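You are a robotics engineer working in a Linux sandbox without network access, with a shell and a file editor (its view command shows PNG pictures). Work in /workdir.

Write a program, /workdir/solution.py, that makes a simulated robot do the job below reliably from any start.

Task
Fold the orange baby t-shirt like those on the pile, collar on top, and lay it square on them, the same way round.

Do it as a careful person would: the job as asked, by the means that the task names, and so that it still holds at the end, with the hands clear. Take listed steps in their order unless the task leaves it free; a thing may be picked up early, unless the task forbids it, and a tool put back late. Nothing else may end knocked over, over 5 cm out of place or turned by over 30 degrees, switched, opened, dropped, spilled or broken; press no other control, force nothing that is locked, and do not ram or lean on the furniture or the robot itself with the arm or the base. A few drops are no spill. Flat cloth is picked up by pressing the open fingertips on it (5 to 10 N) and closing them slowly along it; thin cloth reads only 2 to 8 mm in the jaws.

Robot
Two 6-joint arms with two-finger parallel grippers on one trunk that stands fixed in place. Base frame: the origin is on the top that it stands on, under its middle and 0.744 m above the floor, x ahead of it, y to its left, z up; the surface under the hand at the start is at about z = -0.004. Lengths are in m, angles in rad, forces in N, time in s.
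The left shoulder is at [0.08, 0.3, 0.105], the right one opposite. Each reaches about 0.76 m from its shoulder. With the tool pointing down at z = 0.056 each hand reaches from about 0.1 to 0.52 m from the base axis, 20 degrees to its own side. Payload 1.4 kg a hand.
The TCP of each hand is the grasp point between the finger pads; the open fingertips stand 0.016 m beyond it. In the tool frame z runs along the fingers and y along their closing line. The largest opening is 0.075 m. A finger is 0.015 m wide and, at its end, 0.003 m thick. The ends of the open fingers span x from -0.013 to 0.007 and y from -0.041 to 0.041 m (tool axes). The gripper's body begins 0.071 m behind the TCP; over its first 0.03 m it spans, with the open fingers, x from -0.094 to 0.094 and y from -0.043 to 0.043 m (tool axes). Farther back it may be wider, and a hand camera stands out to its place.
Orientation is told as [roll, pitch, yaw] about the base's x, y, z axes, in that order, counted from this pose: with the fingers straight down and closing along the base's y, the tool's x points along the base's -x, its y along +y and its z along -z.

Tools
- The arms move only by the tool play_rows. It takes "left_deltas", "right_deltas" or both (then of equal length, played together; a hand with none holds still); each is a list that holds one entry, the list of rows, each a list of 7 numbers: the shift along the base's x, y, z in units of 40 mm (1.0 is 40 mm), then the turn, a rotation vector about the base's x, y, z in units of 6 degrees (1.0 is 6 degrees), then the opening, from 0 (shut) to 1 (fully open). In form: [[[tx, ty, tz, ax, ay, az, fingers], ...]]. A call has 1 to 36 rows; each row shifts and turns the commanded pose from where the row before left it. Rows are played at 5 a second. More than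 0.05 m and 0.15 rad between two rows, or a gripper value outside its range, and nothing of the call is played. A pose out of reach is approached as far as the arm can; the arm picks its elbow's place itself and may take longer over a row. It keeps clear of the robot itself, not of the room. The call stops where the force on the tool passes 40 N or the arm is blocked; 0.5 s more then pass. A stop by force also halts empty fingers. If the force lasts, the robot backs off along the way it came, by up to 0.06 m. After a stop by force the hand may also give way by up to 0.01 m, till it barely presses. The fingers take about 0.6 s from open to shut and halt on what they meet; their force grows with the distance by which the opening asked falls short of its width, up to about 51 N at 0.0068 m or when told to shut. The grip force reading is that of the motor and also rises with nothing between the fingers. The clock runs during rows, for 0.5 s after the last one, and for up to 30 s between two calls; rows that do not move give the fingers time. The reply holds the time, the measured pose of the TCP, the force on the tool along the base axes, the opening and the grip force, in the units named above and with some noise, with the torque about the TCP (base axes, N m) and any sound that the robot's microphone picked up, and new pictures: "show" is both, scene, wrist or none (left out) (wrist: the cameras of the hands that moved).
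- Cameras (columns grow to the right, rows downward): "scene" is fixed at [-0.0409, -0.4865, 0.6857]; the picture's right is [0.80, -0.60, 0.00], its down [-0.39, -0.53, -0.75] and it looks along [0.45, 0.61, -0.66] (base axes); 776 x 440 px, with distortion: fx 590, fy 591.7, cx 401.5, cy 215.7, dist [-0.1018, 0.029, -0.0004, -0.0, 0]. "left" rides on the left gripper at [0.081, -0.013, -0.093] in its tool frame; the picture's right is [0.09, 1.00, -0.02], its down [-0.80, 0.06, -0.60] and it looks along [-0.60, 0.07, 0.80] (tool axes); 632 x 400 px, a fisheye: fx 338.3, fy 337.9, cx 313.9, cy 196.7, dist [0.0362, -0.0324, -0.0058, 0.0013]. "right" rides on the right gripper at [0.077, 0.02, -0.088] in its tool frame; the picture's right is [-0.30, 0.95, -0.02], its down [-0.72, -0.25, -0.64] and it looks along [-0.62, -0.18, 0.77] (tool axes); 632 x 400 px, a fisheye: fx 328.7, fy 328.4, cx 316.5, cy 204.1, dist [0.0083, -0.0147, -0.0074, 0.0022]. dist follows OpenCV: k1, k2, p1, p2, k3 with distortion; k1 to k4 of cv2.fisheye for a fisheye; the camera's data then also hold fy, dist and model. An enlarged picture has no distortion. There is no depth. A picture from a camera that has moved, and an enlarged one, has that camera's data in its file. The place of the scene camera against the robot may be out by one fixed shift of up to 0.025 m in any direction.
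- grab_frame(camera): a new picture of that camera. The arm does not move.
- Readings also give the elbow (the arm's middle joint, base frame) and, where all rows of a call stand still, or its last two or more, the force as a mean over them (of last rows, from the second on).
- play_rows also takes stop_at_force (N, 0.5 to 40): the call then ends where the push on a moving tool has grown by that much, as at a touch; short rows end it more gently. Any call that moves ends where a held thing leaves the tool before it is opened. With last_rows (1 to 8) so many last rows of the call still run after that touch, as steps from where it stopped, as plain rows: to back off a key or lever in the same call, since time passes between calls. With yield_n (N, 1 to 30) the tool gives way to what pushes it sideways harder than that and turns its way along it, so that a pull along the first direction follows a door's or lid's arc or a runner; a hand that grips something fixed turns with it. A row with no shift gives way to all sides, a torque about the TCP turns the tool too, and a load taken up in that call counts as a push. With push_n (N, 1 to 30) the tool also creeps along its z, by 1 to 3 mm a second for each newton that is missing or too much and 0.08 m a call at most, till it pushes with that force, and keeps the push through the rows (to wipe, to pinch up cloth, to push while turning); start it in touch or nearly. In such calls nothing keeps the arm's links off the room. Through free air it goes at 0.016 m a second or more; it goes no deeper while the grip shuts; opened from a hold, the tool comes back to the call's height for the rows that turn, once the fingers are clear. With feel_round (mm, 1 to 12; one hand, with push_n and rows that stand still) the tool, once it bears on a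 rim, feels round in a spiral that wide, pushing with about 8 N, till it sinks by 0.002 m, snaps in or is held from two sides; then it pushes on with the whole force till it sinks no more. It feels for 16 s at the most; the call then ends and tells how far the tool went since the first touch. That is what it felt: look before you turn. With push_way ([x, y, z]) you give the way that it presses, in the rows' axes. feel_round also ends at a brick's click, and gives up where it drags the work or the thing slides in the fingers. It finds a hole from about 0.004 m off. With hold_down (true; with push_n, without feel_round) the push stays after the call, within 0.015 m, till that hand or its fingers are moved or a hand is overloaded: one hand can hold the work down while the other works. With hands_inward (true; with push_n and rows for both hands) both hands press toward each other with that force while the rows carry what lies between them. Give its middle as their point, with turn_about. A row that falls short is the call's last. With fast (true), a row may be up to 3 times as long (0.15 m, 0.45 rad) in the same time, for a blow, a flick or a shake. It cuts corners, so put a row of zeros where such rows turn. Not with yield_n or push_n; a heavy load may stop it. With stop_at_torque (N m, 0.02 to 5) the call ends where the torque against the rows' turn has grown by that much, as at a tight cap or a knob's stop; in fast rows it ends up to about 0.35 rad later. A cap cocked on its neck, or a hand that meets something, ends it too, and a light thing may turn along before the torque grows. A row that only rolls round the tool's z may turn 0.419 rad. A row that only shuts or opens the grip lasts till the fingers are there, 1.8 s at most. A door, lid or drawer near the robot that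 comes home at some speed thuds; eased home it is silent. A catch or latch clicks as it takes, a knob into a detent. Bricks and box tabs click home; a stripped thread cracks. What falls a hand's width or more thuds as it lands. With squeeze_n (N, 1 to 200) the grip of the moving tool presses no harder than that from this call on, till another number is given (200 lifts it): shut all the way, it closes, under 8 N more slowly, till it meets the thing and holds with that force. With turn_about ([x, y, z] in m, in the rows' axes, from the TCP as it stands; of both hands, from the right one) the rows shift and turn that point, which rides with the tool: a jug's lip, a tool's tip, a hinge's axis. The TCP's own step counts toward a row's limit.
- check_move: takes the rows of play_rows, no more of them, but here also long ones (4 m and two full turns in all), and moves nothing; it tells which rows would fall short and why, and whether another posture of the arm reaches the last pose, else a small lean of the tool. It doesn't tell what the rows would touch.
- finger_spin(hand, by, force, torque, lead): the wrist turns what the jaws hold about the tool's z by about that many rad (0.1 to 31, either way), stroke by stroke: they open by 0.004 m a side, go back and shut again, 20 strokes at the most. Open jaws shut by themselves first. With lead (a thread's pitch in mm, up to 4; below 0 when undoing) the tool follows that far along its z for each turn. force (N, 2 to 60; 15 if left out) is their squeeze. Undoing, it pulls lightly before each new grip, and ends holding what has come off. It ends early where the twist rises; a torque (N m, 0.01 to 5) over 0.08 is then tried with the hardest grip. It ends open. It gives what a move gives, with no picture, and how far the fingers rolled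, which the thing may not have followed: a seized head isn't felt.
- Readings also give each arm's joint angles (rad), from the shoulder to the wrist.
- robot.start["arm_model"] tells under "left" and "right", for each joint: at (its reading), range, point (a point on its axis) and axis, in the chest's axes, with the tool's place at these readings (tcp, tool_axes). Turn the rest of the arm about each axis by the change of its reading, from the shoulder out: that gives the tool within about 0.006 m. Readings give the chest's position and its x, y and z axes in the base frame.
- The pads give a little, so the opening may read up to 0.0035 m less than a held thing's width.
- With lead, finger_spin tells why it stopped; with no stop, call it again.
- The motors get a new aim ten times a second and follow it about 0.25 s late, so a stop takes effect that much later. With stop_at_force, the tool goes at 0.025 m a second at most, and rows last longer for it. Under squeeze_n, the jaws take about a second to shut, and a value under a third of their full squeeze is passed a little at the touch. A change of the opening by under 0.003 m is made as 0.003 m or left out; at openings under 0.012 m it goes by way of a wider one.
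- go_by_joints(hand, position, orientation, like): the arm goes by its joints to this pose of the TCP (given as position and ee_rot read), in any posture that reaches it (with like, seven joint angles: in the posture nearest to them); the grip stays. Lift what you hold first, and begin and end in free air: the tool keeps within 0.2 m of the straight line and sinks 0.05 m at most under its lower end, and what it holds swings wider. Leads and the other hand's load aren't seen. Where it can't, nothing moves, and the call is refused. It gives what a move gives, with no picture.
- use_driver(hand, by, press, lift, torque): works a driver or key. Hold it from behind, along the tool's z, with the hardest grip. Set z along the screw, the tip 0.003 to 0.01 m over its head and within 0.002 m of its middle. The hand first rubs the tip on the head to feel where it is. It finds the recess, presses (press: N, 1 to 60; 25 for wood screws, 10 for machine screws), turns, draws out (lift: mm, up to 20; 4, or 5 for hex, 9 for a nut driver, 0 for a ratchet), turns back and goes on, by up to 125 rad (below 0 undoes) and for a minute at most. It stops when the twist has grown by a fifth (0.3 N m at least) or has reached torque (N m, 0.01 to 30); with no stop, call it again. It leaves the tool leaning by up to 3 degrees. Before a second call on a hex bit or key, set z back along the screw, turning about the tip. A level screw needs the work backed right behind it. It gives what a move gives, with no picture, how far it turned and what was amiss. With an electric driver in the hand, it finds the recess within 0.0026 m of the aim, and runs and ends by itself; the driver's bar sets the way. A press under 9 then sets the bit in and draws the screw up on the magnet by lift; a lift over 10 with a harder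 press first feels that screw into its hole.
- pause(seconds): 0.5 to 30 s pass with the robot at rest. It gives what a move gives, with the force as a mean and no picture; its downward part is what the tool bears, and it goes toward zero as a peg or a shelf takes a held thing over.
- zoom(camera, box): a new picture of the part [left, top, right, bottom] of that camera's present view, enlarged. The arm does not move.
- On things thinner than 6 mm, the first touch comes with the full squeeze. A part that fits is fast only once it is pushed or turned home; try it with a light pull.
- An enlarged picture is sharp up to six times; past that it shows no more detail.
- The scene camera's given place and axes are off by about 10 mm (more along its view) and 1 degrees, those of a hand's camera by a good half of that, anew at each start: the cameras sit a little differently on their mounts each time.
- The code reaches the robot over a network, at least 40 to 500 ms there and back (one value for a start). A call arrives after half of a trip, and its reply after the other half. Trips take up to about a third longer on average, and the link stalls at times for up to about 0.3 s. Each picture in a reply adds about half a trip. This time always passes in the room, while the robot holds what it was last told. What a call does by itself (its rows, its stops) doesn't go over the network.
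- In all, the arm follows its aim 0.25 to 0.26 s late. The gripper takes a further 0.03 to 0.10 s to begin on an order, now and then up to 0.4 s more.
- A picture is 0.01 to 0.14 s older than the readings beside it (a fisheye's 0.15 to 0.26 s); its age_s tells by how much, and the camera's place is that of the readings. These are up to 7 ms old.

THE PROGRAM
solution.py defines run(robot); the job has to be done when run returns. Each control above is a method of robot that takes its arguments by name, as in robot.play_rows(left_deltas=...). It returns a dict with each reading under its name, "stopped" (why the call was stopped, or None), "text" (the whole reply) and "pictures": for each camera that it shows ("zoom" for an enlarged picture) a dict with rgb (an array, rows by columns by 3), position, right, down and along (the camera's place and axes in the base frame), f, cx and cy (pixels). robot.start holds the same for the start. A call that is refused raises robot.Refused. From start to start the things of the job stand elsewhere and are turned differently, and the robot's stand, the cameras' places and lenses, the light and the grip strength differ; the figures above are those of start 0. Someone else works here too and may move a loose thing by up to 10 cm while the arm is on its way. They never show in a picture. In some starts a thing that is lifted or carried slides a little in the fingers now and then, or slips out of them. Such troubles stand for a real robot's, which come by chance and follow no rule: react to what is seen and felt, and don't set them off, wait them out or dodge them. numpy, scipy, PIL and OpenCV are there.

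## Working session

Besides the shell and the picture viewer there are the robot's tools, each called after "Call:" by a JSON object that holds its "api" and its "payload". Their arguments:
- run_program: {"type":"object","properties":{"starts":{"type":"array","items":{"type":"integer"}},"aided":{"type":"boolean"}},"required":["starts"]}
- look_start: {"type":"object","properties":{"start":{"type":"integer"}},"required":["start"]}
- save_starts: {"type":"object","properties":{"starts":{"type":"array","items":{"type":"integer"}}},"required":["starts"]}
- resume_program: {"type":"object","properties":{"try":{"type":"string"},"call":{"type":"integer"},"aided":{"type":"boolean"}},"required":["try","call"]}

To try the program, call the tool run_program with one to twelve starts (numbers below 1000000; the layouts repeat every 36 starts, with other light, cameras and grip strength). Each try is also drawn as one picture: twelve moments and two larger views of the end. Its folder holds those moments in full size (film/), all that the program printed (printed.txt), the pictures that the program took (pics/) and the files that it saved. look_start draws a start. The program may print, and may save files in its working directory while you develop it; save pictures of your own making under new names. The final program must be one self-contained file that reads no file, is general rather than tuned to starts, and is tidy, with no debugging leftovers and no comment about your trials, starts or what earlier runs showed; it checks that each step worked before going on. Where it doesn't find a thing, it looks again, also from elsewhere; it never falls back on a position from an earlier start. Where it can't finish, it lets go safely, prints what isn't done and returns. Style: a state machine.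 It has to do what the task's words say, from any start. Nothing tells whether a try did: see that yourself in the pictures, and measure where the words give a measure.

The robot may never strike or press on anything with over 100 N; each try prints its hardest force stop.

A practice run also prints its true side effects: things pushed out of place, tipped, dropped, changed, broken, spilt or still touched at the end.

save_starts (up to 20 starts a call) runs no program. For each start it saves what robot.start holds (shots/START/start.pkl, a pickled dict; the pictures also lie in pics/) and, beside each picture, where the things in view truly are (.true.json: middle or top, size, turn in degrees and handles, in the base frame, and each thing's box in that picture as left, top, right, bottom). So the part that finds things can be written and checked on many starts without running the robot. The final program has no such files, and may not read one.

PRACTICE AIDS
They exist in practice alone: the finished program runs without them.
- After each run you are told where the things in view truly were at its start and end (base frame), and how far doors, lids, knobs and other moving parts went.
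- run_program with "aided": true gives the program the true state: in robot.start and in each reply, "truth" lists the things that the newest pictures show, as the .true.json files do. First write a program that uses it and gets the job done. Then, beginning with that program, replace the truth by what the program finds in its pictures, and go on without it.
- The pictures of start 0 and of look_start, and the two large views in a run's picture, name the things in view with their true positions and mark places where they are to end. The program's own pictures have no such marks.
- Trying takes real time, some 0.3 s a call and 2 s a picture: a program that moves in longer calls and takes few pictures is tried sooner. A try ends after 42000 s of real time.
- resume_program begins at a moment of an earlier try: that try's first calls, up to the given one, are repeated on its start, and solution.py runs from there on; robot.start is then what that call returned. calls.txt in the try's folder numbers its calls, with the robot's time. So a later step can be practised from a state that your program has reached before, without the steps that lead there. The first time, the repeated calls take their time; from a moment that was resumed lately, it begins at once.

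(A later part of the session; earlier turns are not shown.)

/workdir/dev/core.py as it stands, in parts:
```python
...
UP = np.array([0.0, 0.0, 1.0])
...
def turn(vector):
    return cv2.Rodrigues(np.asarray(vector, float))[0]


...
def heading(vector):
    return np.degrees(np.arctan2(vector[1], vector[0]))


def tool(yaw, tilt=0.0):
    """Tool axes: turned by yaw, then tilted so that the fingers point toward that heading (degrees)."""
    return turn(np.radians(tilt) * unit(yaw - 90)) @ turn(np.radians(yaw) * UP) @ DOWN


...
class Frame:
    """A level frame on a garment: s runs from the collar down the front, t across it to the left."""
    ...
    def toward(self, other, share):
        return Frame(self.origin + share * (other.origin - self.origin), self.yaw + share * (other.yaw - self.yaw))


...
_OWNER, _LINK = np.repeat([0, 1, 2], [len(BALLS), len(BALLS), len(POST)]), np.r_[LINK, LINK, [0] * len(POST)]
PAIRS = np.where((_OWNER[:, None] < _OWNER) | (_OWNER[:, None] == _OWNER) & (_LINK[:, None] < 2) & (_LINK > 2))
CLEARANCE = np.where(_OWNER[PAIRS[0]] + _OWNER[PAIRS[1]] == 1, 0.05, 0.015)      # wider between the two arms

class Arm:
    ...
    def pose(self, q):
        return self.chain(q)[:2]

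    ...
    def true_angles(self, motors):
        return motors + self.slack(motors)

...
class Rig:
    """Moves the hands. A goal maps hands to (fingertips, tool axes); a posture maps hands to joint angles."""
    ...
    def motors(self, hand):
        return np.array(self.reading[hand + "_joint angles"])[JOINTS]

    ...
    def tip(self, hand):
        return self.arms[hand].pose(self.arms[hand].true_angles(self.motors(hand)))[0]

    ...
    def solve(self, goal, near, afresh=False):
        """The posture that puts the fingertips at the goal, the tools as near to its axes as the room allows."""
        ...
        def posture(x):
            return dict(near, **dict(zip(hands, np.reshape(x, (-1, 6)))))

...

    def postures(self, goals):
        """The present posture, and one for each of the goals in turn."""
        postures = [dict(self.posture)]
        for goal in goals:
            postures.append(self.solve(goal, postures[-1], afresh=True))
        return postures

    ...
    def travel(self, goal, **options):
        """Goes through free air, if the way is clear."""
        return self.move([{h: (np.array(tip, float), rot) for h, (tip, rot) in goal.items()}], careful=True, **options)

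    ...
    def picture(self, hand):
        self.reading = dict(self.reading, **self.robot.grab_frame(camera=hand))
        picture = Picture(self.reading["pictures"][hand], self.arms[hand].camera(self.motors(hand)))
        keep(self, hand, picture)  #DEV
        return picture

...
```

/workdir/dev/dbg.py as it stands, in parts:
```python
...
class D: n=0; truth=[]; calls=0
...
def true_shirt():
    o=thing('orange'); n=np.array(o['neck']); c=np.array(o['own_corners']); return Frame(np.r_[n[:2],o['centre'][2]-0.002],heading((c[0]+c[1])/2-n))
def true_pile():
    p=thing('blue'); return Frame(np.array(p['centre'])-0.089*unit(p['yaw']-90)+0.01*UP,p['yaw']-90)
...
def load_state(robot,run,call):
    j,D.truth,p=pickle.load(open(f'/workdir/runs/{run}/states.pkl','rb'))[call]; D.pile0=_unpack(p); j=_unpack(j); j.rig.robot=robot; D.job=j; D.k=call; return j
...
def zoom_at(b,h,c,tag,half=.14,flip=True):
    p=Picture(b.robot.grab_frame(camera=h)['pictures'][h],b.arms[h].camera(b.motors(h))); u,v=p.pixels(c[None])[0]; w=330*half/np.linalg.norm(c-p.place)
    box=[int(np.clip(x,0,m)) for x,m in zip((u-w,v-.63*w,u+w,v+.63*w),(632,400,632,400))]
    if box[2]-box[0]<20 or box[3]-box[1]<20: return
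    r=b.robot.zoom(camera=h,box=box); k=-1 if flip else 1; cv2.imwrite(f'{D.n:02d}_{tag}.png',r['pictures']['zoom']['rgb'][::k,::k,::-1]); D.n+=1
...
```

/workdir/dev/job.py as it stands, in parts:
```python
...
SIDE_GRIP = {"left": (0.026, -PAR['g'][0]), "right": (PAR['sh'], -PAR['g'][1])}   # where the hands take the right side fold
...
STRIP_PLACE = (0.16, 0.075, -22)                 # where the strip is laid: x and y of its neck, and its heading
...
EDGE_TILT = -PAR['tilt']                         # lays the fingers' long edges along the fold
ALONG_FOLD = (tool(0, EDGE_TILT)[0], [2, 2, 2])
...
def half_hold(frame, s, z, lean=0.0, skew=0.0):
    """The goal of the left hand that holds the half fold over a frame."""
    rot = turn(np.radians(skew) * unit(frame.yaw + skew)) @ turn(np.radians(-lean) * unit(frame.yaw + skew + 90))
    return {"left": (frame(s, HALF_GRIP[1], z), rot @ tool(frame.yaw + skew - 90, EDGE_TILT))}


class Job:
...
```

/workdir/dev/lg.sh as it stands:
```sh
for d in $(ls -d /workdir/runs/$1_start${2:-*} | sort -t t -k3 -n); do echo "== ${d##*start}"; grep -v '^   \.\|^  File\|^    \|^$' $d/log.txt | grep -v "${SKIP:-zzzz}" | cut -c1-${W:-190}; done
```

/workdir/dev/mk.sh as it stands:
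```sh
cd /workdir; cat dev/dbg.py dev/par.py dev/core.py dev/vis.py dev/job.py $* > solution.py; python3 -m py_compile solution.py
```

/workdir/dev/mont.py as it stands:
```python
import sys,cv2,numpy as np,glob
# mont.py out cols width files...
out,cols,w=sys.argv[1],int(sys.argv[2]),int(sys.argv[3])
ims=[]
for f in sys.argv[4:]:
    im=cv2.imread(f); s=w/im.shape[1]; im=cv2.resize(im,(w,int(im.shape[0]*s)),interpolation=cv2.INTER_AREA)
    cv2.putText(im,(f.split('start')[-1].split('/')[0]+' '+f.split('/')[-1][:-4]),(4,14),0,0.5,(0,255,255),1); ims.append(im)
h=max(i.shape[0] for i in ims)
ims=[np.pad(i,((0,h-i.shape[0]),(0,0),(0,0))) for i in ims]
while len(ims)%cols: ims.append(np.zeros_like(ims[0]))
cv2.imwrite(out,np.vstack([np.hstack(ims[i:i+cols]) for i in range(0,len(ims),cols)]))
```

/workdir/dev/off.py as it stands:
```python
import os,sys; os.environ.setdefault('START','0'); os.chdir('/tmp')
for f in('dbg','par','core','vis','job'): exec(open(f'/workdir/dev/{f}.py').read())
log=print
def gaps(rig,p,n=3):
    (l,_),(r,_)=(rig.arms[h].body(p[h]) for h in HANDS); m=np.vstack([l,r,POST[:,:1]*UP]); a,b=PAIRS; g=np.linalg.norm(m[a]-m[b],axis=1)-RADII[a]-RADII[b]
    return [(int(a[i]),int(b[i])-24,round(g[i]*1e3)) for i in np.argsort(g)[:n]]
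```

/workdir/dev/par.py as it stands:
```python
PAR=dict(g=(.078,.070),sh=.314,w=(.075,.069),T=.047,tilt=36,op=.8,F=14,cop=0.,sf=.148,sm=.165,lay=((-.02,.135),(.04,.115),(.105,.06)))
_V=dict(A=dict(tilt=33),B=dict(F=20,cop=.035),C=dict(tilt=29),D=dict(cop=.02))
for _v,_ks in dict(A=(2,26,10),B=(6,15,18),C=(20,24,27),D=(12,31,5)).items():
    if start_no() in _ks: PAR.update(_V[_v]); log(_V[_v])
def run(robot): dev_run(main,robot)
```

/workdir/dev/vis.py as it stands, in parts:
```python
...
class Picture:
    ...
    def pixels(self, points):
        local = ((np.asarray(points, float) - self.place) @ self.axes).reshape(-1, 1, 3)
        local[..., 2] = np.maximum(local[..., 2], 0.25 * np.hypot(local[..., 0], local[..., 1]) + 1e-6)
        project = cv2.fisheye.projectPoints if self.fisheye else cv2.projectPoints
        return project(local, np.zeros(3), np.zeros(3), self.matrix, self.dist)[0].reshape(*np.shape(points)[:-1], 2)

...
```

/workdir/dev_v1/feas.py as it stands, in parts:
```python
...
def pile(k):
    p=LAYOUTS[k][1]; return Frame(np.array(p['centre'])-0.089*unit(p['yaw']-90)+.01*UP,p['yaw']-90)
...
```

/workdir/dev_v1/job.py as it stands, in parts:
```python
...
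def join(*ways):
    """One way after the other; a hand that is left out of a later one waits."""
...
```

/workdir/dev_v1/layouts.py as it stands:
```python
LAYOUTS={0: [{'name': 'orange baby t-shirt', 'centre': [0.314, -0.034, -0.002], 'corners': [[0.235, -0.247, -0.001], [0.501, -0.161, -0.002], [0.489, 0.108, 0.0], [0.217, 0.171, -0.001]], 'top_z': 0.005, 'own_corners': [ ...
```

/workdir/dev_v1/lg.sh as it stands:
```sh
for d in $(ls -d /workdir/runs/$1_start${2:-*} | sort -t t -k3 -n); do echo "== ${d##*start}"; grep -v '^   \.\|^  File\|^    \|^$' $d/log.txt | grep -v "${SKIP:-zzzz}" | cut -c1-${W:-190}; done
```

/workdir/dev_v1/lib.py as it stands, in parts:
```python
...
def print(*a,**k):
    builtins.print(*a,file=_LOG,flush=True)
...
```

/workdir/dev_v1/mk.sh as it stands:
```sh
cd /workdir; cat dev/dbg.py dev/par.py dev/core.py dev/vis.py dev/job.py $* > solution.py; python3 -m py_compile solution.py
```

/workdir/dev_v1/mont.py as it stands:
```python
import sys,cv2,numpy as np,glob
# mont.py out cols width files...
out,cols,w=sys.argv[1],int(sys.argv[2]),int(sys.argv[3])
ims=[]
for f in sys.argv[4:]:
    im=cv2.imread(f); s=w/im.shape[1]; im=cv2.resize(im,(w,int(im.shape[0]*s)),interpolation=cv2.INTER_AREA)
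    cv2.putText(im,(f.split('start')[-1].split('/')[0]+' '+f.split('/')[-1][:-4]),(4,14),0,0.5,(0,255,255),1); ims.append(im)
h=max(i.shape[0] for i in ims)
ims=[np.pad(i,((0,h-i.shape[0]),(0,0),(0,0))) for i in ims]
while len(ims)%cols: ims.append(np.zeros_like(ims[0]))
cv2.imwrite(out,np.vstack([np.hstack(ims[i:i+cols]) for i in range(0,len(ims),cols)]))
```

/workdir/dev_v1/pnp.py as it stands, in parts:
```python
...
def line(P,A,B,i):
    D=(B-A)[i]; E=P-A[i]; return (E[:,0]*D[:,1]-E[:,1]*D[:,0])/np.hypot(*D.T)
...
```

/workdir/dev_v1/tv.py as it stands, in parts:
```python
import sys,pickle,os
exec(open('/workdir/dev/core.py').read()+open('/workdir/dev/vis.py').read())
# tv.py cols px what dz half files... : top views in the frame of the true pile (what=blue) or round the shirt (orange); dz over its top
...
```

```bash
cd /workdir; SKIP='^calib\|^pile\|^shirt' W=165 bash dev/lg.sh 037 | sed 's/, /,/g; s/  */ /g'
```

```text
== 2
{'tilt': 33}
shut left 0.0032 [ 2. 2. -2.] [-1. -1. 0.] F 9.5 cop [-5. -4.]
shut right 0.003 [-6. -1. -1.] [ 0. -17. -2.] F 8.6 cop [0. 0.]
strip [-0.004 0.336] [120. 156. 156. 156. 154. 152. 152. 156.] ([-4.0,-5.0,0.0],-0.2) [[327,-34,1],[329,24,0],[80,-41,0],[54,41,6],[-9,-9,1]]
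shut left 0.007 [-5. 1. -0.] [ 1. -1. 1.] F 14.4 cop [-3. -6.]
hang [[35,-80,-152],[-9,48,-148],[-3,12,-95],[-14,-15,-124],[-42,0,-134]]
dev [(0,0,0,0),(0,0,0,0),(0,0,0,0),(0,0,0,0)]
end [[8,-77,-20],[7,53,10],[54,10,7],[17,-14,6],[4,4,7]] top 0.038 mid [86. -5. 12.] blue ([0.0,0.0,0.0],0.0)
== 5
{'cop': 0.02}
shut left 0.0042 [ 1. 2. -5.] [-1. -1. 1.] F 7.5 cop [ 3. -3.]
shut right 0.0029 [-5. -1. 4.] [ -0. -16. -2.] F 9.6 cop [1. 4.]
strip [0.008 0.34 ] [152. 152. 150. 150. 148. 126. 142. 146.] ([8.0,-10.0,0.0],1.8) [[333,-34,1],[336,11,1],[89,-27,0],[67,33,4],[3,0,1]]
shut left 0.0062 [-3. -4. -7.] [ 0. -1. 0.] F 16.1 cop [ -8. -15.]
 !! call None [('left ',"row 10 (row 10: the arm would meet the robot's body; short by 0.002 m and 0.122 rad)")]
 !! call None [('left ',"row 1 (row 1: the arm would meet the robot's body; short by 0.004 m and 0.105 rad)")]
 !! call None [('left ',"row 1 (row 1: the arm would meet the robot's body; short by 0.004 m and 0.087 rad)")]
 !! call None [('left ',"row 1 (row 1: the arm would meet the robot's body; short by 0.005 m and 0.105 rad)")]
 !! call None [('left ',"row 1 (row 1: the arm would meet the robot's body; short by 0.005 m and 0.105 rad)")]
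 !! call None [('left ',"row 1 (row 1: the arm would meet the robot's body; short by 0.005 m and 0.105 rad)")]
 !! call None [('left ',"row 1 (row 1: the arm would meet the robot's body; short by 0.005 m and 0.105 rad)")]
 !! call None [('left ',"row 1 (row 1: the arm would meet the robot's body; short by 0.005 m and 0.105 rad)")]
 !! call None [('left ',"row 1 (row 1: the arm would meet the robot's body; short by 0.005 m and 0.105 rad)")]
?? Traceback (most recent call last):
<run_path>.Trouble: a move was cut short
== 6
{'F': 20,'cop': 0.035}
shut left 0.0033 [3. 2. 4.] [-0. -1. 0.] F 6.4 cop [13. 8.]
shut right 0.003 [-3. -1. 5.] [ 0. -11. -0.] F 8.5 cop [-1. 5.]
strip [0.002 0.338] [144. 146. 144. 142. 142. 128. 142. 148.] ([2.0,-13.0,0.0],0.8) [[335,-29,5],[343,17,5],[98,-24,5],[65,50,9],[4,7,5]]
shut left 0.007 [-3. -2. 4.] [ 1. -0. 1.] F 19.9 cop [ -2. -26.]
hang [[22,-34,-138],[20,39,-149],[18,-21,-86],[-4,34,-105],[-21,11,-143]]
dev [(0,0,0,0),(0,0,0,0),(0,0,0,0),(0,0,0,0)]
end [[5,-32,8],[-3,50,5],[55,-18,7],[30,41,13],[-7,17,4]] top 0.029 mid [80. 8. 11.] blue ([0.0,0.0,0.0],0.0)
== 10
{'tilt': 33}
shut left 0.0038 [1. 3. 1.] [-1. -1. 1.] F 7.4 cop [ 1. -4.]
 !! call stopped in row 4 (right hand): the force on the tool passed its limit at 44 N (the readings are from after the stop); the commanded pose is now the measur
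?? Traceback (most recent call last):
<run_path>.Trouble: a move was cut short
== 12
{'cop': 0.02}
 !! call None [('left ',"row 11 (row 11: the arm would meet the robot's body; short by 0.005 m and 0.017 rad)")]
shut left 0.0026 [2. 4. 2.] [ 14. -41. 34.] F 8.7 cop [ 9. -7.]
shut right 0.003 [ 1. 1. -4.] [-0. -0. -1.] F 7.8 cop [ 1. -3.]
strip [-0.004 0.326] [156. 150. 116. 156. 152. 148. 148. 146.] ([-4.0,-5.0,0.0],-0.6) [[346,-26,-1],[340,30,-1],[95,-24,-2],[69,33,3],[9,-5,-1]]
shut left 0.0059 [-1. -7. -3.] [ 1. -3. 0.] F 14.8 cop [-3. -9.]
hang [[24,-59,-125],[15,36,-136],[13,9,-106],[0,7,-105],[-11,-10,-135]]
dev [(1,-9,-12,4),(0,0,0,0),(0,0,0,0),(0,0,0,0)]
end [[14,-60,2],[21,30,10],[35,9,11],[35,9,14],[1,0,1]] top 0.039 mid [90. -0. 13.] blue ([0.0,0.0,0.0],0.0)
== 15
{'F': 20,'cop': 0.035}
shut left 0.004 [ 0. 4. -5.] [-1. -1. 0.] F 8.3 cop [-3. -3.]
shut right 0.0035 [-1. 4. -3.] [-10. -38. -26.] F 10.3 cop [5. 1.]
strip [-0.004 0.34 ] [122. 162. 162. 160. 158. 156. 160. 158.] ([-4.0,-6.0,0.0],-0.8) [[330,-53,1],[324,20,1],[76,-31,0],[59,37,12],[-7,-12,1]]
shut left 0.0057 [-12. 6. -4.] [3. 0. 2.] F 20.7 cop [ -5. -27.]
hang [[26,-59,-171],[-12,57,-151],[-12,35,-114],[-16,31,-94],[-31,1,-143]]
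dev [(0,10,21,14),(0,4,24,6),(0,1,16,2),(0,0,3,1)]
end [[48,-67,19],[3,45,12],[38,27,9],[56,26,13],[11,-6,11]] top 0.04 mid [91. 6. 14.] blue ([0.0,2.0,0.0],-1.0)
== 18
{'F': 20,'cop': 0.035}
shut left 0.0037 [ 0. -0. 2.] [-0. 13. -1.] F 8.9 cop [ 4. -5.]
shut right 0.0033 [-1. -1. 2.] [ 0. -1. -1.] F 6.7 cop [4. 2.]
strip [0.006 0.336] [100. 150. 152. 150. 146. 142. 144. 100.] ([6.0,2.0,0.0],-2.3) [[339,-30,3],[342,18,3],[106,-50,3],[72,11,6],[8,-8,4]]
shut left 0.007 [-1. -5. -2.] [-0. -1. 0.] F 19.1 cop [ -5. -14.]
hang [[-19,-17,-142],[-36,21,-128],[-36,90,-34],[27,72,34],[83,32,0]]
dev [(0,1,80,-1),(0,2,86,0),(0,0,-88,2),(0,-10,-89,-4)]
end [[133,58,10],[112,44,14],[221,62,-59],[213,1,-59],[174,-21,-28]] top 0.048 mid [206. 17. -22.] blue ([20.0,12.0,0.0],-3.0)
== 20
{'tilt': 29}
shut left 0.0033 [ 0. 4. -6.] [-0. 2. 2.] F 7.9 cop [ 9. -8.]
shut right 0.0041 [ -7. -1. -12.] [ 1. -11. 9.] F 9.8 cop [-2. 16.]
strip [0.01 0.344] [ 88. 166. 164. 160. 158. 154. 108. 156.] ([10.0,-19.0,0.0],2.5) [[341,-28,-4],[345,36,-4],[97,-20,-5],[67,35,1],[9,10,-4]]
shut left 0.0067 [-3. -2. -4.] [ 1. -1. 1.] F 16.2 cop [-4. -3.]
 !! call None [('left ',"row 12 (row 12: the arm would meet the robot's body; short by 0.003 m and 0.087 rad)")]
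 !! call None [('left ',"row 1 (row 1: the arm would meet the robot's body; short by 0.004 m and 0.105 rad)")]
 !! call None [('left ',"row 1 (row 1: the arm would meet the robot's body; short by 0.004 m and 0.105 rad)")]
 !! call None [('left ',"row 1 (row 1: the arm would meet the robot's body; short by 0.004 m and 0.105 rad)")]
 !! call None [('left ',"row 1 (row 1: the arm would meet the robot's body; short by 0.004 m and 0.105 rad)")]
 !! call None [('left ',"row 1 (row 1: the arm would meet the robot's body; short by 0.003 m and 0.105 rad)")]
 !! call None [('left ',"row 1 (row 1: the arm would meet the robot's body; short by 0.004 m and 0.105 rad)")]
 !! call None [('left ',"row 1 (row 1: the arm would meet the robot's body; short by 0.004 m and 0.105 rad)")]
 !! call None [('left ',"row 1 (row 1: the arm would meet the robot's body; short by 0.004 m and 0.105 rad)")]
?? Traceback (most recent call last):
<run_path>.Trouble: a move was cut short
== 24
{'tilt': 29}
shut left 0.0033 [ 2. 1. -3.] [-1. -1. 1.] F 4.1 cop [ 3. 10.]
shut right 0.003 [ 0. -1. 3.] [-0. -0. -0.] F 7.2 cop [ 4. -6.]
strip [0.004 0.346] [146. 104. 166. 160. 156. 154. 156. 142.] ([4.0,1.0,0.0],-1.9) [[327,-27,3],[324,22,3],[78,-38,3],[57,21,7],[-8,-20,3]]
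shut left 0.0063 [-2. -7. -6.] [ 1. -2. 0.] F 14.5 cop [ 0. -2.]
hang [[87,-12,-162],[15,66,-113],[23,21,-100],[30,-70,-163],[17,23,-137]]
dev [(0,1,-82,0),(0,1,-79,1),(0,0,-76,1),(0,0,-73,1)]
end [[38,-1,2],[60,81,-11],[24,54,15],[-2,-84,-56],[19,45,1]] top 0.049 mid [51. 23. 8.] blue ([0.0,0.0,0.0],0.0)
== 26
{'tilt': 33}
shut left 0.0036 [1. 5. 6.] [-0. -1. 0.] F 7.1 cop [3. 2.]
shut right 0.003 [ 1. 2. -0.] [ -2. -29. -7.] F 11.4 cop [-3. 1.]
strip [-0.002 0.336] [142. 146. 144. 144. 146. 142. 146. 146.] ([-2.0,-5.0,0.0],-1.2) [[336,-28,5],[338,28,4],[94,-36,4],[72,47,14],[3,-3,5]]
shut left 0.0069 [-5. -3. 7.] [ 1. -1. 0.] F 14.2 cop [ 2. -5.]
hang [[104,-29,-174],[-6,74,-157],[31,-10,-99],[-20,58,-70],[-22,30,-143]]
dev [(0,9,35,12),(0,4,34,6),(0,1,28,3),(0,1,15,2)]
end [[84,-29,2],[4,71,10],[64,-20,15],[82,66,15],[10,35,14]] top 0.038 mid [91. 19. 12.] blue ([0.0,0.0,0.0],0.0)
== 27
{'tilt': 29}
shut left 0.0042 [2. 3. 3.] [-0. -1. 0.] F 7.6 cop [10. -0.]
shut right 0.0031 [-2. 1. 5.] [ -3. -34. -9.] F 7.8 cop [ 2. -6.]
strip [-0.006 0.334] [140. 134. 144. 142. 142. 142. 142. 126.] ([-6.0,-2.0,0.0],-2.8) [[338,-51,6],[334,12,5],[95,-26,5],[69,46,17],[2,-1,6]]
shut left 0.0065 [-2. -1. 3.] [ 1. -1. 1.] F 14.6 cop [-6. 0.]
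hang [[69,-8,-163],[30,20,-146],[6,-17,-110],[0,-2,-138],[-16,0,-145]]
dev [(0,0,0,0),(0,0,0,0),(0,0,0,0),(0,0,0,0)]
end [[50,0,2],[8,41,8],[27,-3,13],[1,15,11],[-4,26,10]] top 0.043 mid [73. 12. 17.] blue ([0.0,0.0,0.0],0.0)
== 31
{'cop': 0.02}
no sight right -25 None
no sight right 25 None
no sight right -50 None
shut left 0.0032 [ 1. 3. -4.] [-1. -0. 0.] F 5.9 cop [10. -0.]
shut right 0.0037 [-5. -0. -3.] [ -0. -19. -3.] F 5.4 cop [-8. -5.]
strip [0.004 0.34 ] [152. 152. 150. 150. 146. 94. 144. 148.] ([4.0,-15.0,0.0],1.7) [[341,-37,-2],[342,8,-2],[98,-27,-2],[74,54,9],[7,9,-2]]
shut left 0.0067 [-5. -3. -4.] [ 1. -1. 0.] F 14.5 cop [ -5. -17.]
hang [[58,-59,-142],[39,65,-124],[31,2,-92],[19,42,-102],[4,18,-149]]
dev [(0,1,-83,0),(0,1,-76,1),(0,0,-69,1),(0,0,-63,2)]
end [[68,-96,-2],[65,67,5],[91,-10,8],[62,27,13],[25,-5,1]] top 0.038 mid [123. 4. 12.] blue ([0.0,0.0,0.0],0.0)
```

```bash
cd /workdir; python3 dev/tv.py 6 270 blue 0.012 .15 $(for k in 2 6 12 15 24 26 27 31 18; do ls runs/037_start$k/*_end_left.pkl; done)
```

```text
(no output)
```

View /workdir/dev/m.png

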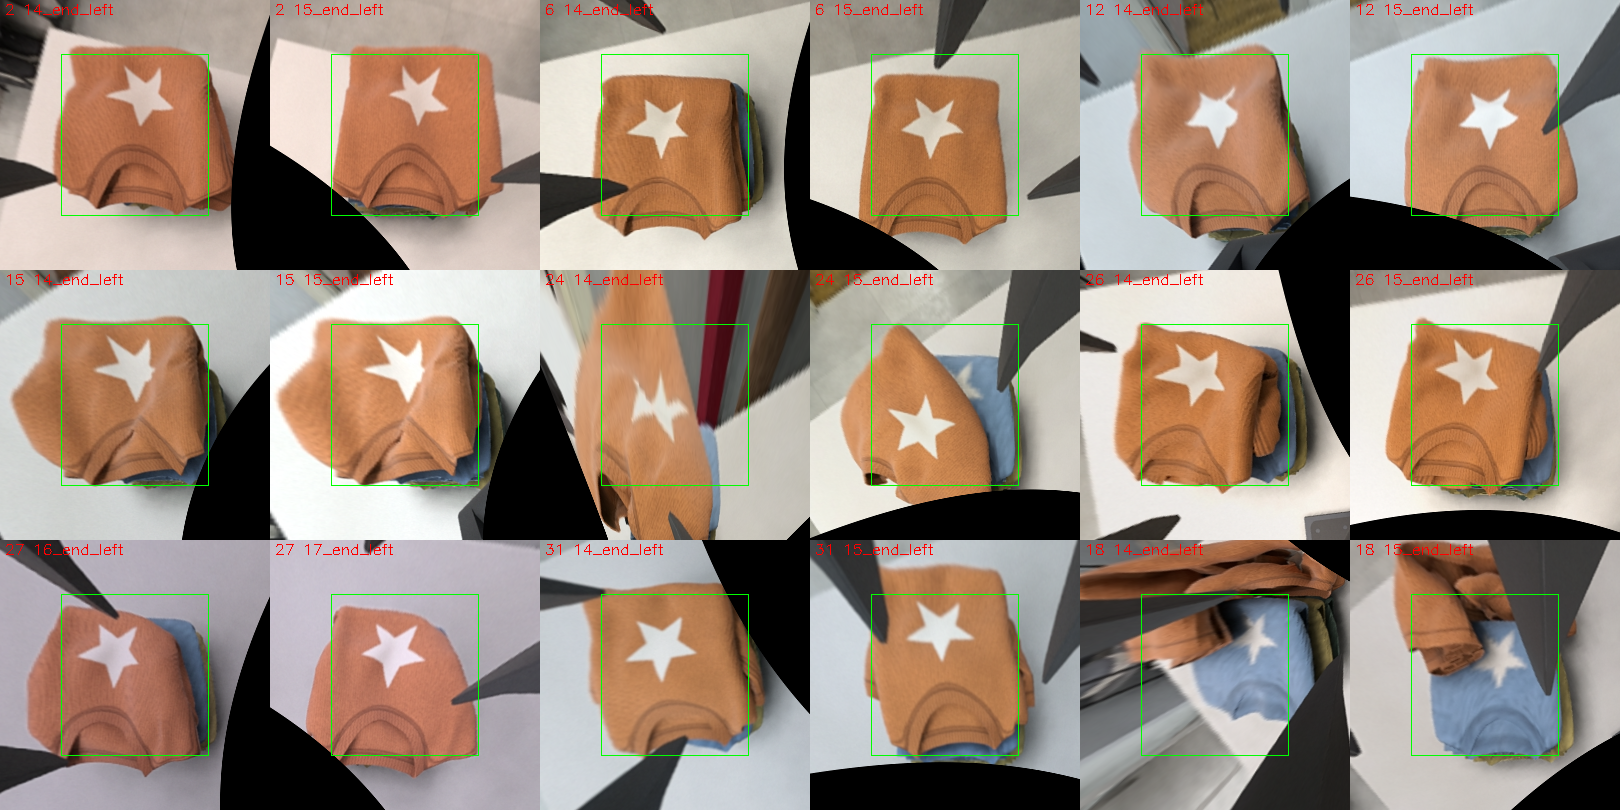

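```bash
cd /workdir
grep -A3 'stopped in' runs/037_start10/log.txt | cut -c1-330; grep 'line [0-9]*, in' runs/037_start10/log.txt | cut -d, -f2- | tr '\n' ' '; cat > /tmp/a.py <<'E'
exec(open('/workdir/dev/off.py').read())
for run in('037_start10','037_start5','037_start20'):
  S=sorted(pickle.load(open(f'/workdir/runs/{run}/states.pkl','rb')))
  for c in S[-3 if '10' in run else -1:]:
        j=load_state(None,run,c); r=j.rig; h='right' if '10' in run else 'left'; a=r.arms[h]; q=a.true_angles(r.motors(h))
        print(run,c,np.round(r.tip(h)*1e3),np.degrees(q-a.offsets).round(),gaps(r,r.posture),r.reading[h+'_ft_force'],a.pose(q)[1][:,2].round(2),round(r.table,3))
print(np.degrees(a.low-a.offsets).round(),np.degrees(a.high-a.offsets).round(),a.signs)
E
python3 /tmp/a.py;  python3 dev/mont.py dev/m.png 4 400 runs/037_start{10,5,20}/film/11*.png runs/037_start15/film/09* runs/037_start15/1[1234]_*.png
```

```text
   !! call stopped in row 4 (right hand): the force on the tool passed its limit at 44 N (the readings are from after the stop); the commanded pose is now the measured one []
   . 43 56.5 ('l', [0, 0, 0], 0, 3.8) ('r', [0, 0, 0], 0, 40.9)
?? Traceback (most recent call last):
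  File "solution.py", line 57, in dev_run
 line 57, in dev_run  line 864, in main  line 798, in fold_sides  line 459, in pinch  line 429, in play 037_start10 41 [ 431. -337.  100.] [ -6.  23.  66. -97.  -0.  -5.] [(23, 25, 44), (23, 24, 44), (23, 26, 57)] [-4.2, 1.3, -1.4] [ 0.16 -0.01 -0.99] -0.01
037_start10 42 [475.  17.  13.] [ 38.  58.  27. -98.  10.  36.] [(13, 7, 50), (19, 23, 50), (18, 23, 50)] [-2.9, -2.4, -0.7] [ 0.29 -0.   -0.96] -0.01
037_start10 43 [471.  15.  -4.] [  38.   57.   33. -102.   10.   36.] [(13, 7, 46), (13, 6, 48), (19, 23, 50)] [-3.8, -3.6, 0.1] [ 0.28 -0.   -0.96] -0.01
037_start5 68 [124. 391. 230.] [-54. -78. 109. -89. -11. -80.] [(7, 29, 47), (7, 30, 49), (7, 28, 52)] [-5.1, 4.0, 1.1] [ 0.64  0.57 -0.52] -0.004
037_start20 68 [153. 350. 229.] [-57. -80. 111. -88. -31. -89.] [(7, 29, 33), (7, 28, 36), (7, 30, 38)] [-0.5, -0.6, 1.5] [ 0.83  0.31 -0.47] -0.004
[-144.  -85.   14. -252.  -86. -115.] [170. 115. 158. -83.  83. 114.] [-1.  1.  1.  1.  1.  1.]
```

View /workdir/dev/m.png

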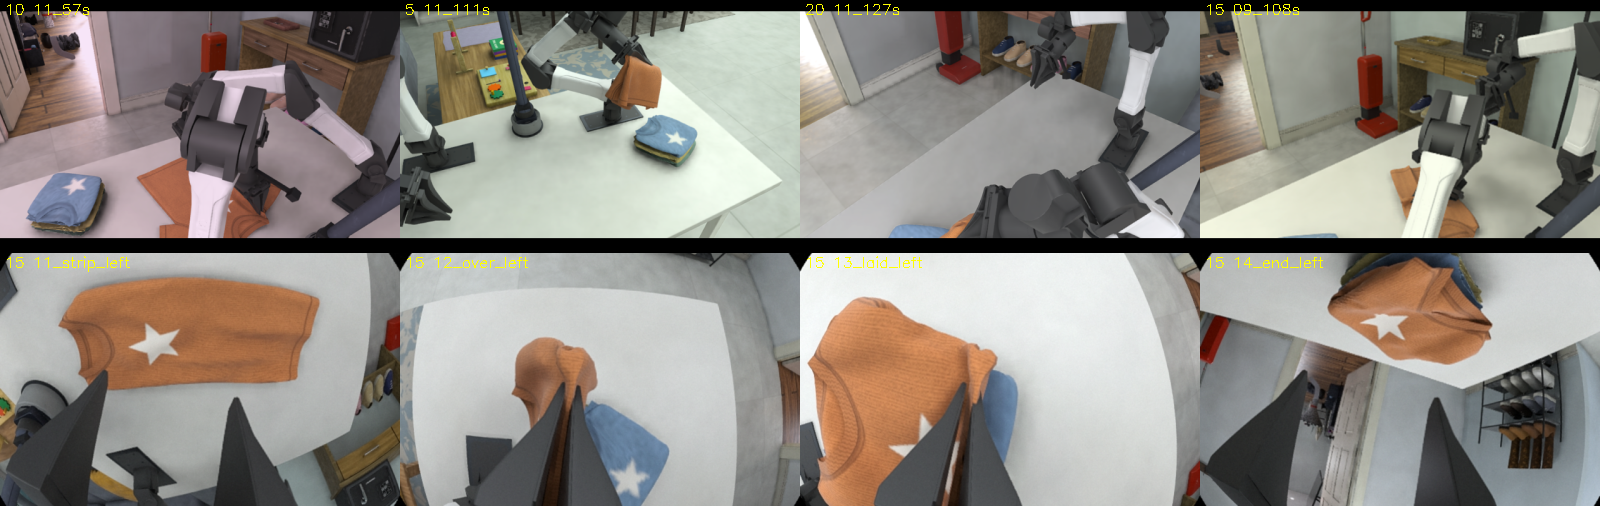

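```bash
cd /workdir; tail -3 runs/037_start10/calls.txt | cut -c1-700; cat > /tmp/a.py <<'E'
exec(open('/workdir/dev/off.py').read())
j=load_state(None,'037_start10',42); r=j.rig; a=r.arms['right']; spot=j.shirt(*SIDE_GRIP['right']); rot=tool(j.shirt.yaw)
aim=spot+.7*(spot-r.tip('right'))*[1,1,0]; print(spot,aim,np.degrees(r.posture['right']).round())
for z in(.01,0):
    q=r.solve({'right':(aim+z*UP,rot)},r.posture)['right']; print(np.degrees(q).round(1),a.pose(q)[0])
j=load_state(None,'037_start10',43); print(j.rig.reading['text'][:900])
E
python3 /tmp/a.py
```

```text
41 51.7 s play_rows
42 55.2 s play_rows
43 56.5 s play_rows
[ 0.47415459  0.01502356 -0.00963741] [ 0.47341832  0.0135727  -0.00963741] [ 38.  57.  44.  66. 100.  37.]
[37.6 56.5 46.4 64.3 99.6 37.4] [0.473444   0.01354712 0.00036682]
[37.7 56.  49.6 61.2 99.6 36.8] [ 0.47346212  0.01353835 -0.00963676]
time_s: 56.5
left_position: [0.1811, 0.0122, 0.0211]
left_ee_rot: [-0.143, 0.087, 0.021]
left_ft_force: [-0.8, 0.4, -0.1]
left_moment: [0.02, 0.0, 0.0]
left_grip_width: 0.0038
left_grasp_force: 49.8
left_joint angles: [0.974, 0.244, 0.0, 2.002, 0.824, 1.421, 1.007]
left_elbow: [0.107, 0.231, 0.3612]
right_position: [0.4665, 0.0136, 0.0133]
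right_ee_rot: [0.0, -0.293, -0.013]
right_ft_force: [-3.8, -3.6, 0.1]
right_moment: [-0.01, -0.05, 0.05]
right_grip_width: 0.0409
right_grasp_force: 0.1
right_joint angles: [0.665, 0.983, 0.0, 0.805, 1.122, 1.752, 0.654]
right_elbow: [0.2491, -0.1519, 0.251]
left joints allow a turn about the tool's z of: [3.316, -1.047]
right joints allow a turn about the tool's z of: [1.396, -2.793]
chest position: [-0.0, -0.0, 0.1049]
chest axes: [[1.0, 0.0, 0.0], [0.0, 1.0, 0.0], [0.0, 0.0, 1.0]]
stops so far: 1, the hardest at 44 N
stopped in row 4 (right hand): t
```

```bash
cd /workdir; cat > dev/e15.py <<'E'
def main(robot):
    j=Job(robot); r=j.rig; c=np.array([.30,.12,.13])
    r.travel({'right':([.30,-.10,.23],tool(90,75))},settle=2)
    for yaw,op in((0,0.),(90,0.),(-90,0.),(-90,.8)):
        r.travel({'left':(c,tool(yaw))},settle=4,opening=op); zoom_at(r,'right',c+.06*UP,'g',.12)
        D.tag='g'; p=r.picture('right'); a=r.arms['left']; t,R=a.pose(a.true_angles(r.motors('left')))
        ax=0 if yaw==0 else 1; g=np.linspace(-.12,.12,480); z=np.linspace(-.14,.02,320)
        uv=p.pixels(t+g[None,:,None]*R[:,ax]+z[:,None,None]*R[:,2]).astype(np.float32); im=cv2.remap((255*(p.rgb/255)**.55).astype(np.uint8),uv,None,cv2.INTER_CUBIC)[:,:,::-1].copy()
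        im[::40,::4]=im[::4,::40]=(0,255,0); cv2.imwrite(f'ortho{D.n}.png',im)
E
bash dev/mk.sh dev/e15.py
```

```text
(no output)
```

Call:
{"api": "run_program", "payload": {"starts": [4], "aided": true}}

```text
start 4: the program ran to its end; ended at 25 s after 22 calls; force stops 0; side effects: none; picture: runs/038_start4/film.png
truly, at the start (base frame, m): orange baby t-shirt middle [0.348, -0.004, -0.006], its own corners (two of the hem, then the upper outer ends) [[0.526, -0.144, -0.006], [0.534, 0.125, -0.004], [0.266, 0.207, -0.005], [0.254, -0.211, -0.005]], the middle of its top edge [0.187, 0.001, -0.006], 100% lying open; folded blue baby t-shirt middle [0.397, 0.419, 0.042], turned 105.0 degrees; folded yellow baby t-shirt middle [0.394, 0.409, 0.022], turned 106.0 degrees; folded green baby t-shirt middle [0.398, 0.416, 0.002], turned 104.0 degrees
truly, at the end (base frame, m): orange baby t-shirt middle [0.348, -0.004, -0.006], its own corners (two of the hem, then the upper outer ends) [[0.526, -0.144, -0.006], [0.534, 0.125, -0.004], [0.266, 0.207, -0.005], [0.254, -0.211, -0.005]], the middle of its top edge [0.187, 0.001, -0.006], 100% lying open; folded blue baby t-shirt middle [0.397, 0.419, 0.042], turned 105.0 degrees; folded yellow baby t-shirt middle [0.394, 0.409, 0.022], turned 106.0 degrees; folded green baby t-shirt middle [0.398, 0.416, 0.002], turned 104.0 degrees
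```

```bash
cd /workdir; bash dev/lg.sh 038; python3 dev/mont.py dev/m.png 4 400 runs/038_start4/0*_g.png runs/038_start4/ortho*; python3 -c "
import cv2;i=cv2.imread('dev/m.png');h=i.shape[0]//2;i[:h]=(255*(i[:h]/255)**.55);cv2.imwrite('dev/m.png',i)"
```

```text
== 4
```

View /workdir/dev/m.png

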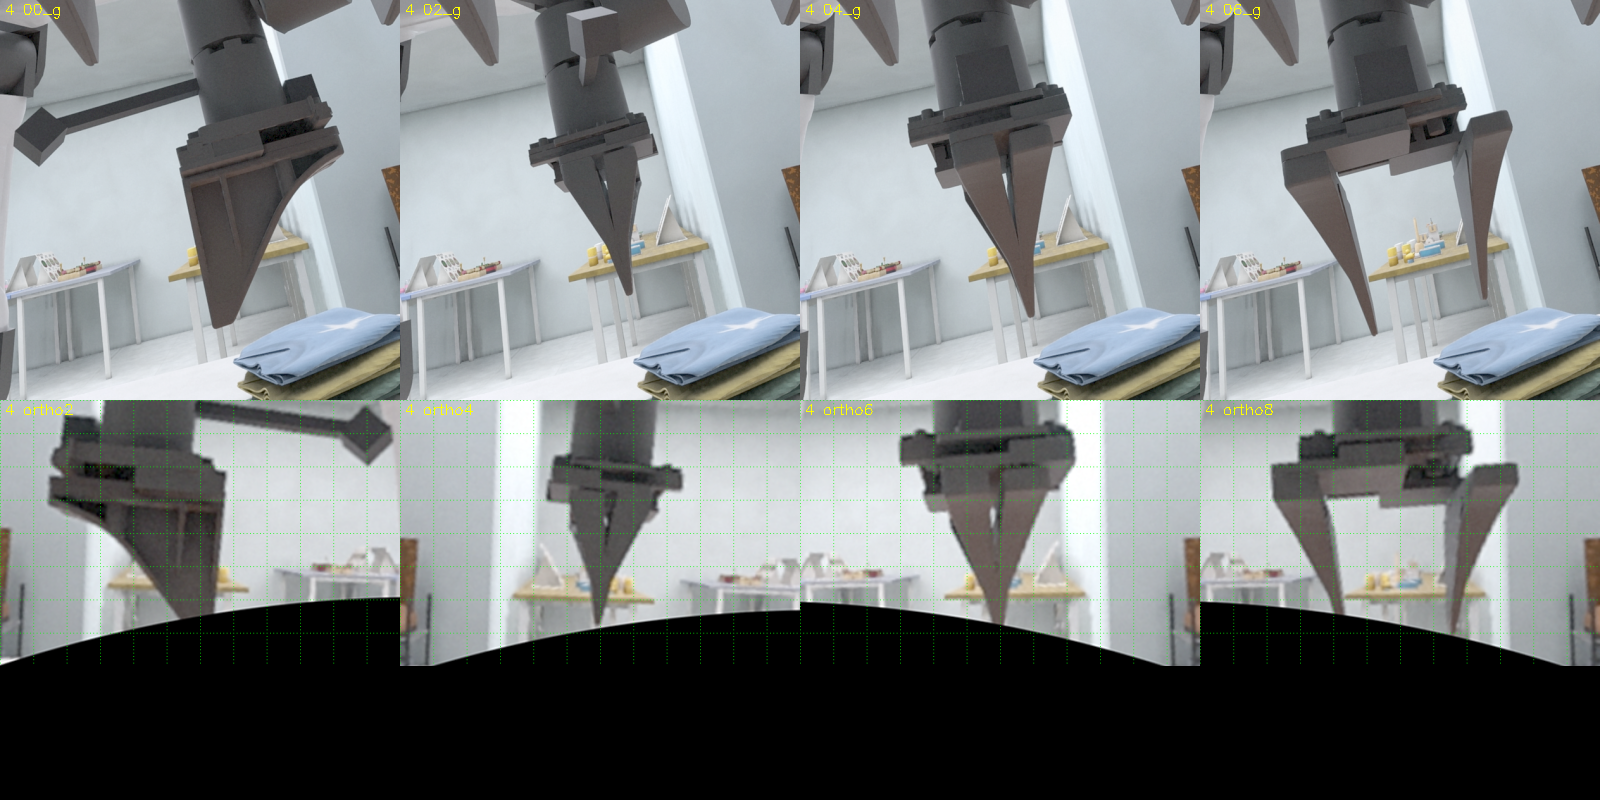

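```bash
cd /workdir; python3 - <<'E'
s=open('dev/core.py').read()
s=s.replace('''    def postures(self, goals):
        """The present posture, and one for each of the goals in turn."""
        postures = [dict(self.posture)]
        for goal in goals:
            postures.append(self.solve(goal, postures[-1], afresh=True))''','''    def postures(self, goals):
        """The present posture, and one for each of the goals in turn."""
        postures = [dict(self.posture)]
        for goal in goals:
            postures.append(self.solve(goal, postures[-1], afresh=len(postures) == 1 and all(self.opening[h] for h in goal)))''')
s=s.replace("CLEARANCE = np.where(_OWNER[PAIRS[0]] + _OWNER[PAIRS[1]] == 1, 0.05, 0.015)      # wider between the two arms",
"CLEARANCE = np.where((_OWNER[PAIRS[0]] != _OWNER[PAIRS[1]]) & ((_OWNER[PAIRS[1]] == 1) | (_LINK[PAIRS[0]] < 3)), 0.05, 0.015)")
open('dev/core.py','w').write(s)
E
cat > dev/feas4.py <<'E'
exec(open('/workdir/dev/off.py').read()); exec(open('/workdir/dev/layouts.py').read())
class R: pass
HALF_GRIP=(.17,.05)
def errs(rig,g,p):
    t,Rr=rig.arms['left'].pose(p['left']); d=Rr@ALONG_FOLD[0]; d0=g['left'][1]@ALONG_FOLD[0]
    return np.linalg.norm(t-g['left'][0])*1e3,np.degrees(np.arcsin(d[2])),(heading(d)-heading(d0)+180)%360-180,np.degrees(np.arctan2(-Rr[2,1],-(Rr@tool(0,EDGE_TILT)[2]*-1)[2]))
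for k in map(int,sys.argv[1:]) if sys.argv[1:] else range(36):
    R.start=pickle.load(open(f'/workdir/shots/{k}/start.pkl','rb')); D.truth=LAYOUTS[k]; rig=Rig(R); pile=true_pile(); rig.table=true_shirt().origin[2]
    strip=Frame([*STRIP_PLACE[:2],rig.table],STRIP_PLACE[2]); rig.line['left']=ALONG_FOLD
    rig.posture=rig.postures([half_hold(strip,.17,0)])[-1]; rig.opening['left']=0
    out=[]
    for spin,l0,l1 in((0,0,25),(360,70,70)):
        a=Frame(strip(.17,0),strip.yaw); b=Frame(pile(.1,0),pile.yaw+spin)
        goals=[half_hold(a.toward(b,f),0,.18,l0*f) for f in np.linspace(0,1,16)]
        lay=[half_hold(pile,s,z,l0+(l1-l0)*f) for s,z,f in((.05,.18,0),(.01,.17,0),(.01,.135,0),(.07,.115,0),(.13,.06,.6),(.17,.025,1))]
        ps=rig.postures(goals+lay)[1:]; E=np.array([errs(rig,g,p) for g,p in zip(goals+lay,ps)])
        e=E[[-4,-3,-1]]
        out.append(f'c{E[:-4,0].max():.0f},{abs(E[:-4,1]).max():.0f},{E[:-4,3].min():.0f}..{E[:-4,3].max():.0f} '+' '.join(f'{x[1]:.0f}/{x[2]:.0f}/{x[3]:.0f}' for x in e))
        if abs(e[:,1:3]).max()<5 and e[:,3].min()>-30: break
    if len(out)>1 or sys.argv[1:]: print(k,' || '.join(out))
E
time python3 dev/feas4.py
```

```text
0 c0,5,-56..-27 2/-2/-40 0/-0/-13 0/-0/-25 || c1,40,-70..53 0/-0/-63 0/-0/-70 0/-0/-70
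1 c0,5,-32..17 -5/6/28 -1/3/28 0/-0/-25 || c1,45,-70..54 0/-0/-70 0/-0/-70 0/-0/-70
3 c0,10,-32..24 -9/8/36 -4/5/35 1/1/-40 || c1,45,-70..51 3/13/-62 0/-0/-70 0/-0/-70
5 c2,32,-54..-32 28/-7/-39 0/-0/-18 0/-0/-25 || c2,37,-70..52 28/-6/-39 0/-0/-70 0/-0/-70
7 c1,40,-62..-33 34/-19/-41 6/-7/-46 0/-0/-25 || c1,41,-69..56 34/-19/-42 5/-7/-54 0/-0/-70
10 c0,17,-31..26 -20/16/42 -13/18/30 -6/13/26 || c1,37,-72..55 0/0/-72 0/-0/-70 0/-0/-70
11 c0,31,-32..57 -25/25/63 -23/15/66 -14/3/72 || c1,42,-58..52 -25/-16/-63 -23/-23/-66 -14/-34/-74
15 c0,9,-33..7 -8/8/19 -1/2/24 0/-0/-25 || c1,46,-70..53 -7/9/18 2/3/-72 0/0/-54
16 c0,18,-33..27 -16/9/43 -8/6/39 -2/5/15 || c1,45,-60..52 -21/-1/-65 -15/-14/-74 -0/-39/-87
18 c0,28,-33..62 -19/18/69 -15/4/73 -3/3/67 || c1,45,-60..52 -17/-6/-53 -15/-3/-73 -0/-22/-87
19 c0,19,-32..36 -19/11/49 -13/12/39 -6/8/39 || c1,43,-75..52 0/0/-75 -0/0/-70 -0/0/-70
20 c1,34,-57..-31 28/-12/-40 0/-0/-22 -0/-0/-25 || c1,37,-70..52 28/-11/-41 0/-0/-64 -0/0/-70
21 c1,20,-43..-21 16/-2/-34 0/-0/-7 0/-0/-25 || c1,40,-70..51 16/-1/-35 -0/-0/-70 0/-0/-70
22 c1,18,-36..-21 18/3/-29 0/-0/-8 -0/-0/-25 || c1,44,-70..52 18/4/-29 -0/1/-46 0/0/-61
24 c0,1,-77..7 -0/1/-77 0/1/-74 0/1/-68 || c0,45,-59..86 -2/-2/84 -2/-2/86 0/-0/-70
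26 c0,9,-33..17 -8/8/29 -2/3/31 0/1/-28 || c1,46,-70..52 1/18/-55 0/2/-65 0/0/-63
28 c0,1,-42..-32 1/-1/-31 0/-0/-20 -0/0/-25 || c1,40,-70..54 -0/0/-70 -0/0/-70 -0/0/-70
31 c0,28,-33..60 -23/6/66 -18/8/55 -8/7/50 || c1,45,-60..53 -22/-24/-66 -21/-34/-68 -0/0/-70
33 c0,6,-32..17 -6/8/28 -3/5/26 0/1/-30 || c1,45,-70..54 0/-0/-70 0/-0/-70 0/-0/-70
34 c1,12,-55..-30 6/-5/-47 0/-0/-15 -0/0/-25 || c1,40,-70..54 5/-5/-54 -0/0/-70 -0/0/-70
real	0m12.994s
user	0m12.936s
sys	0m0.117s
```

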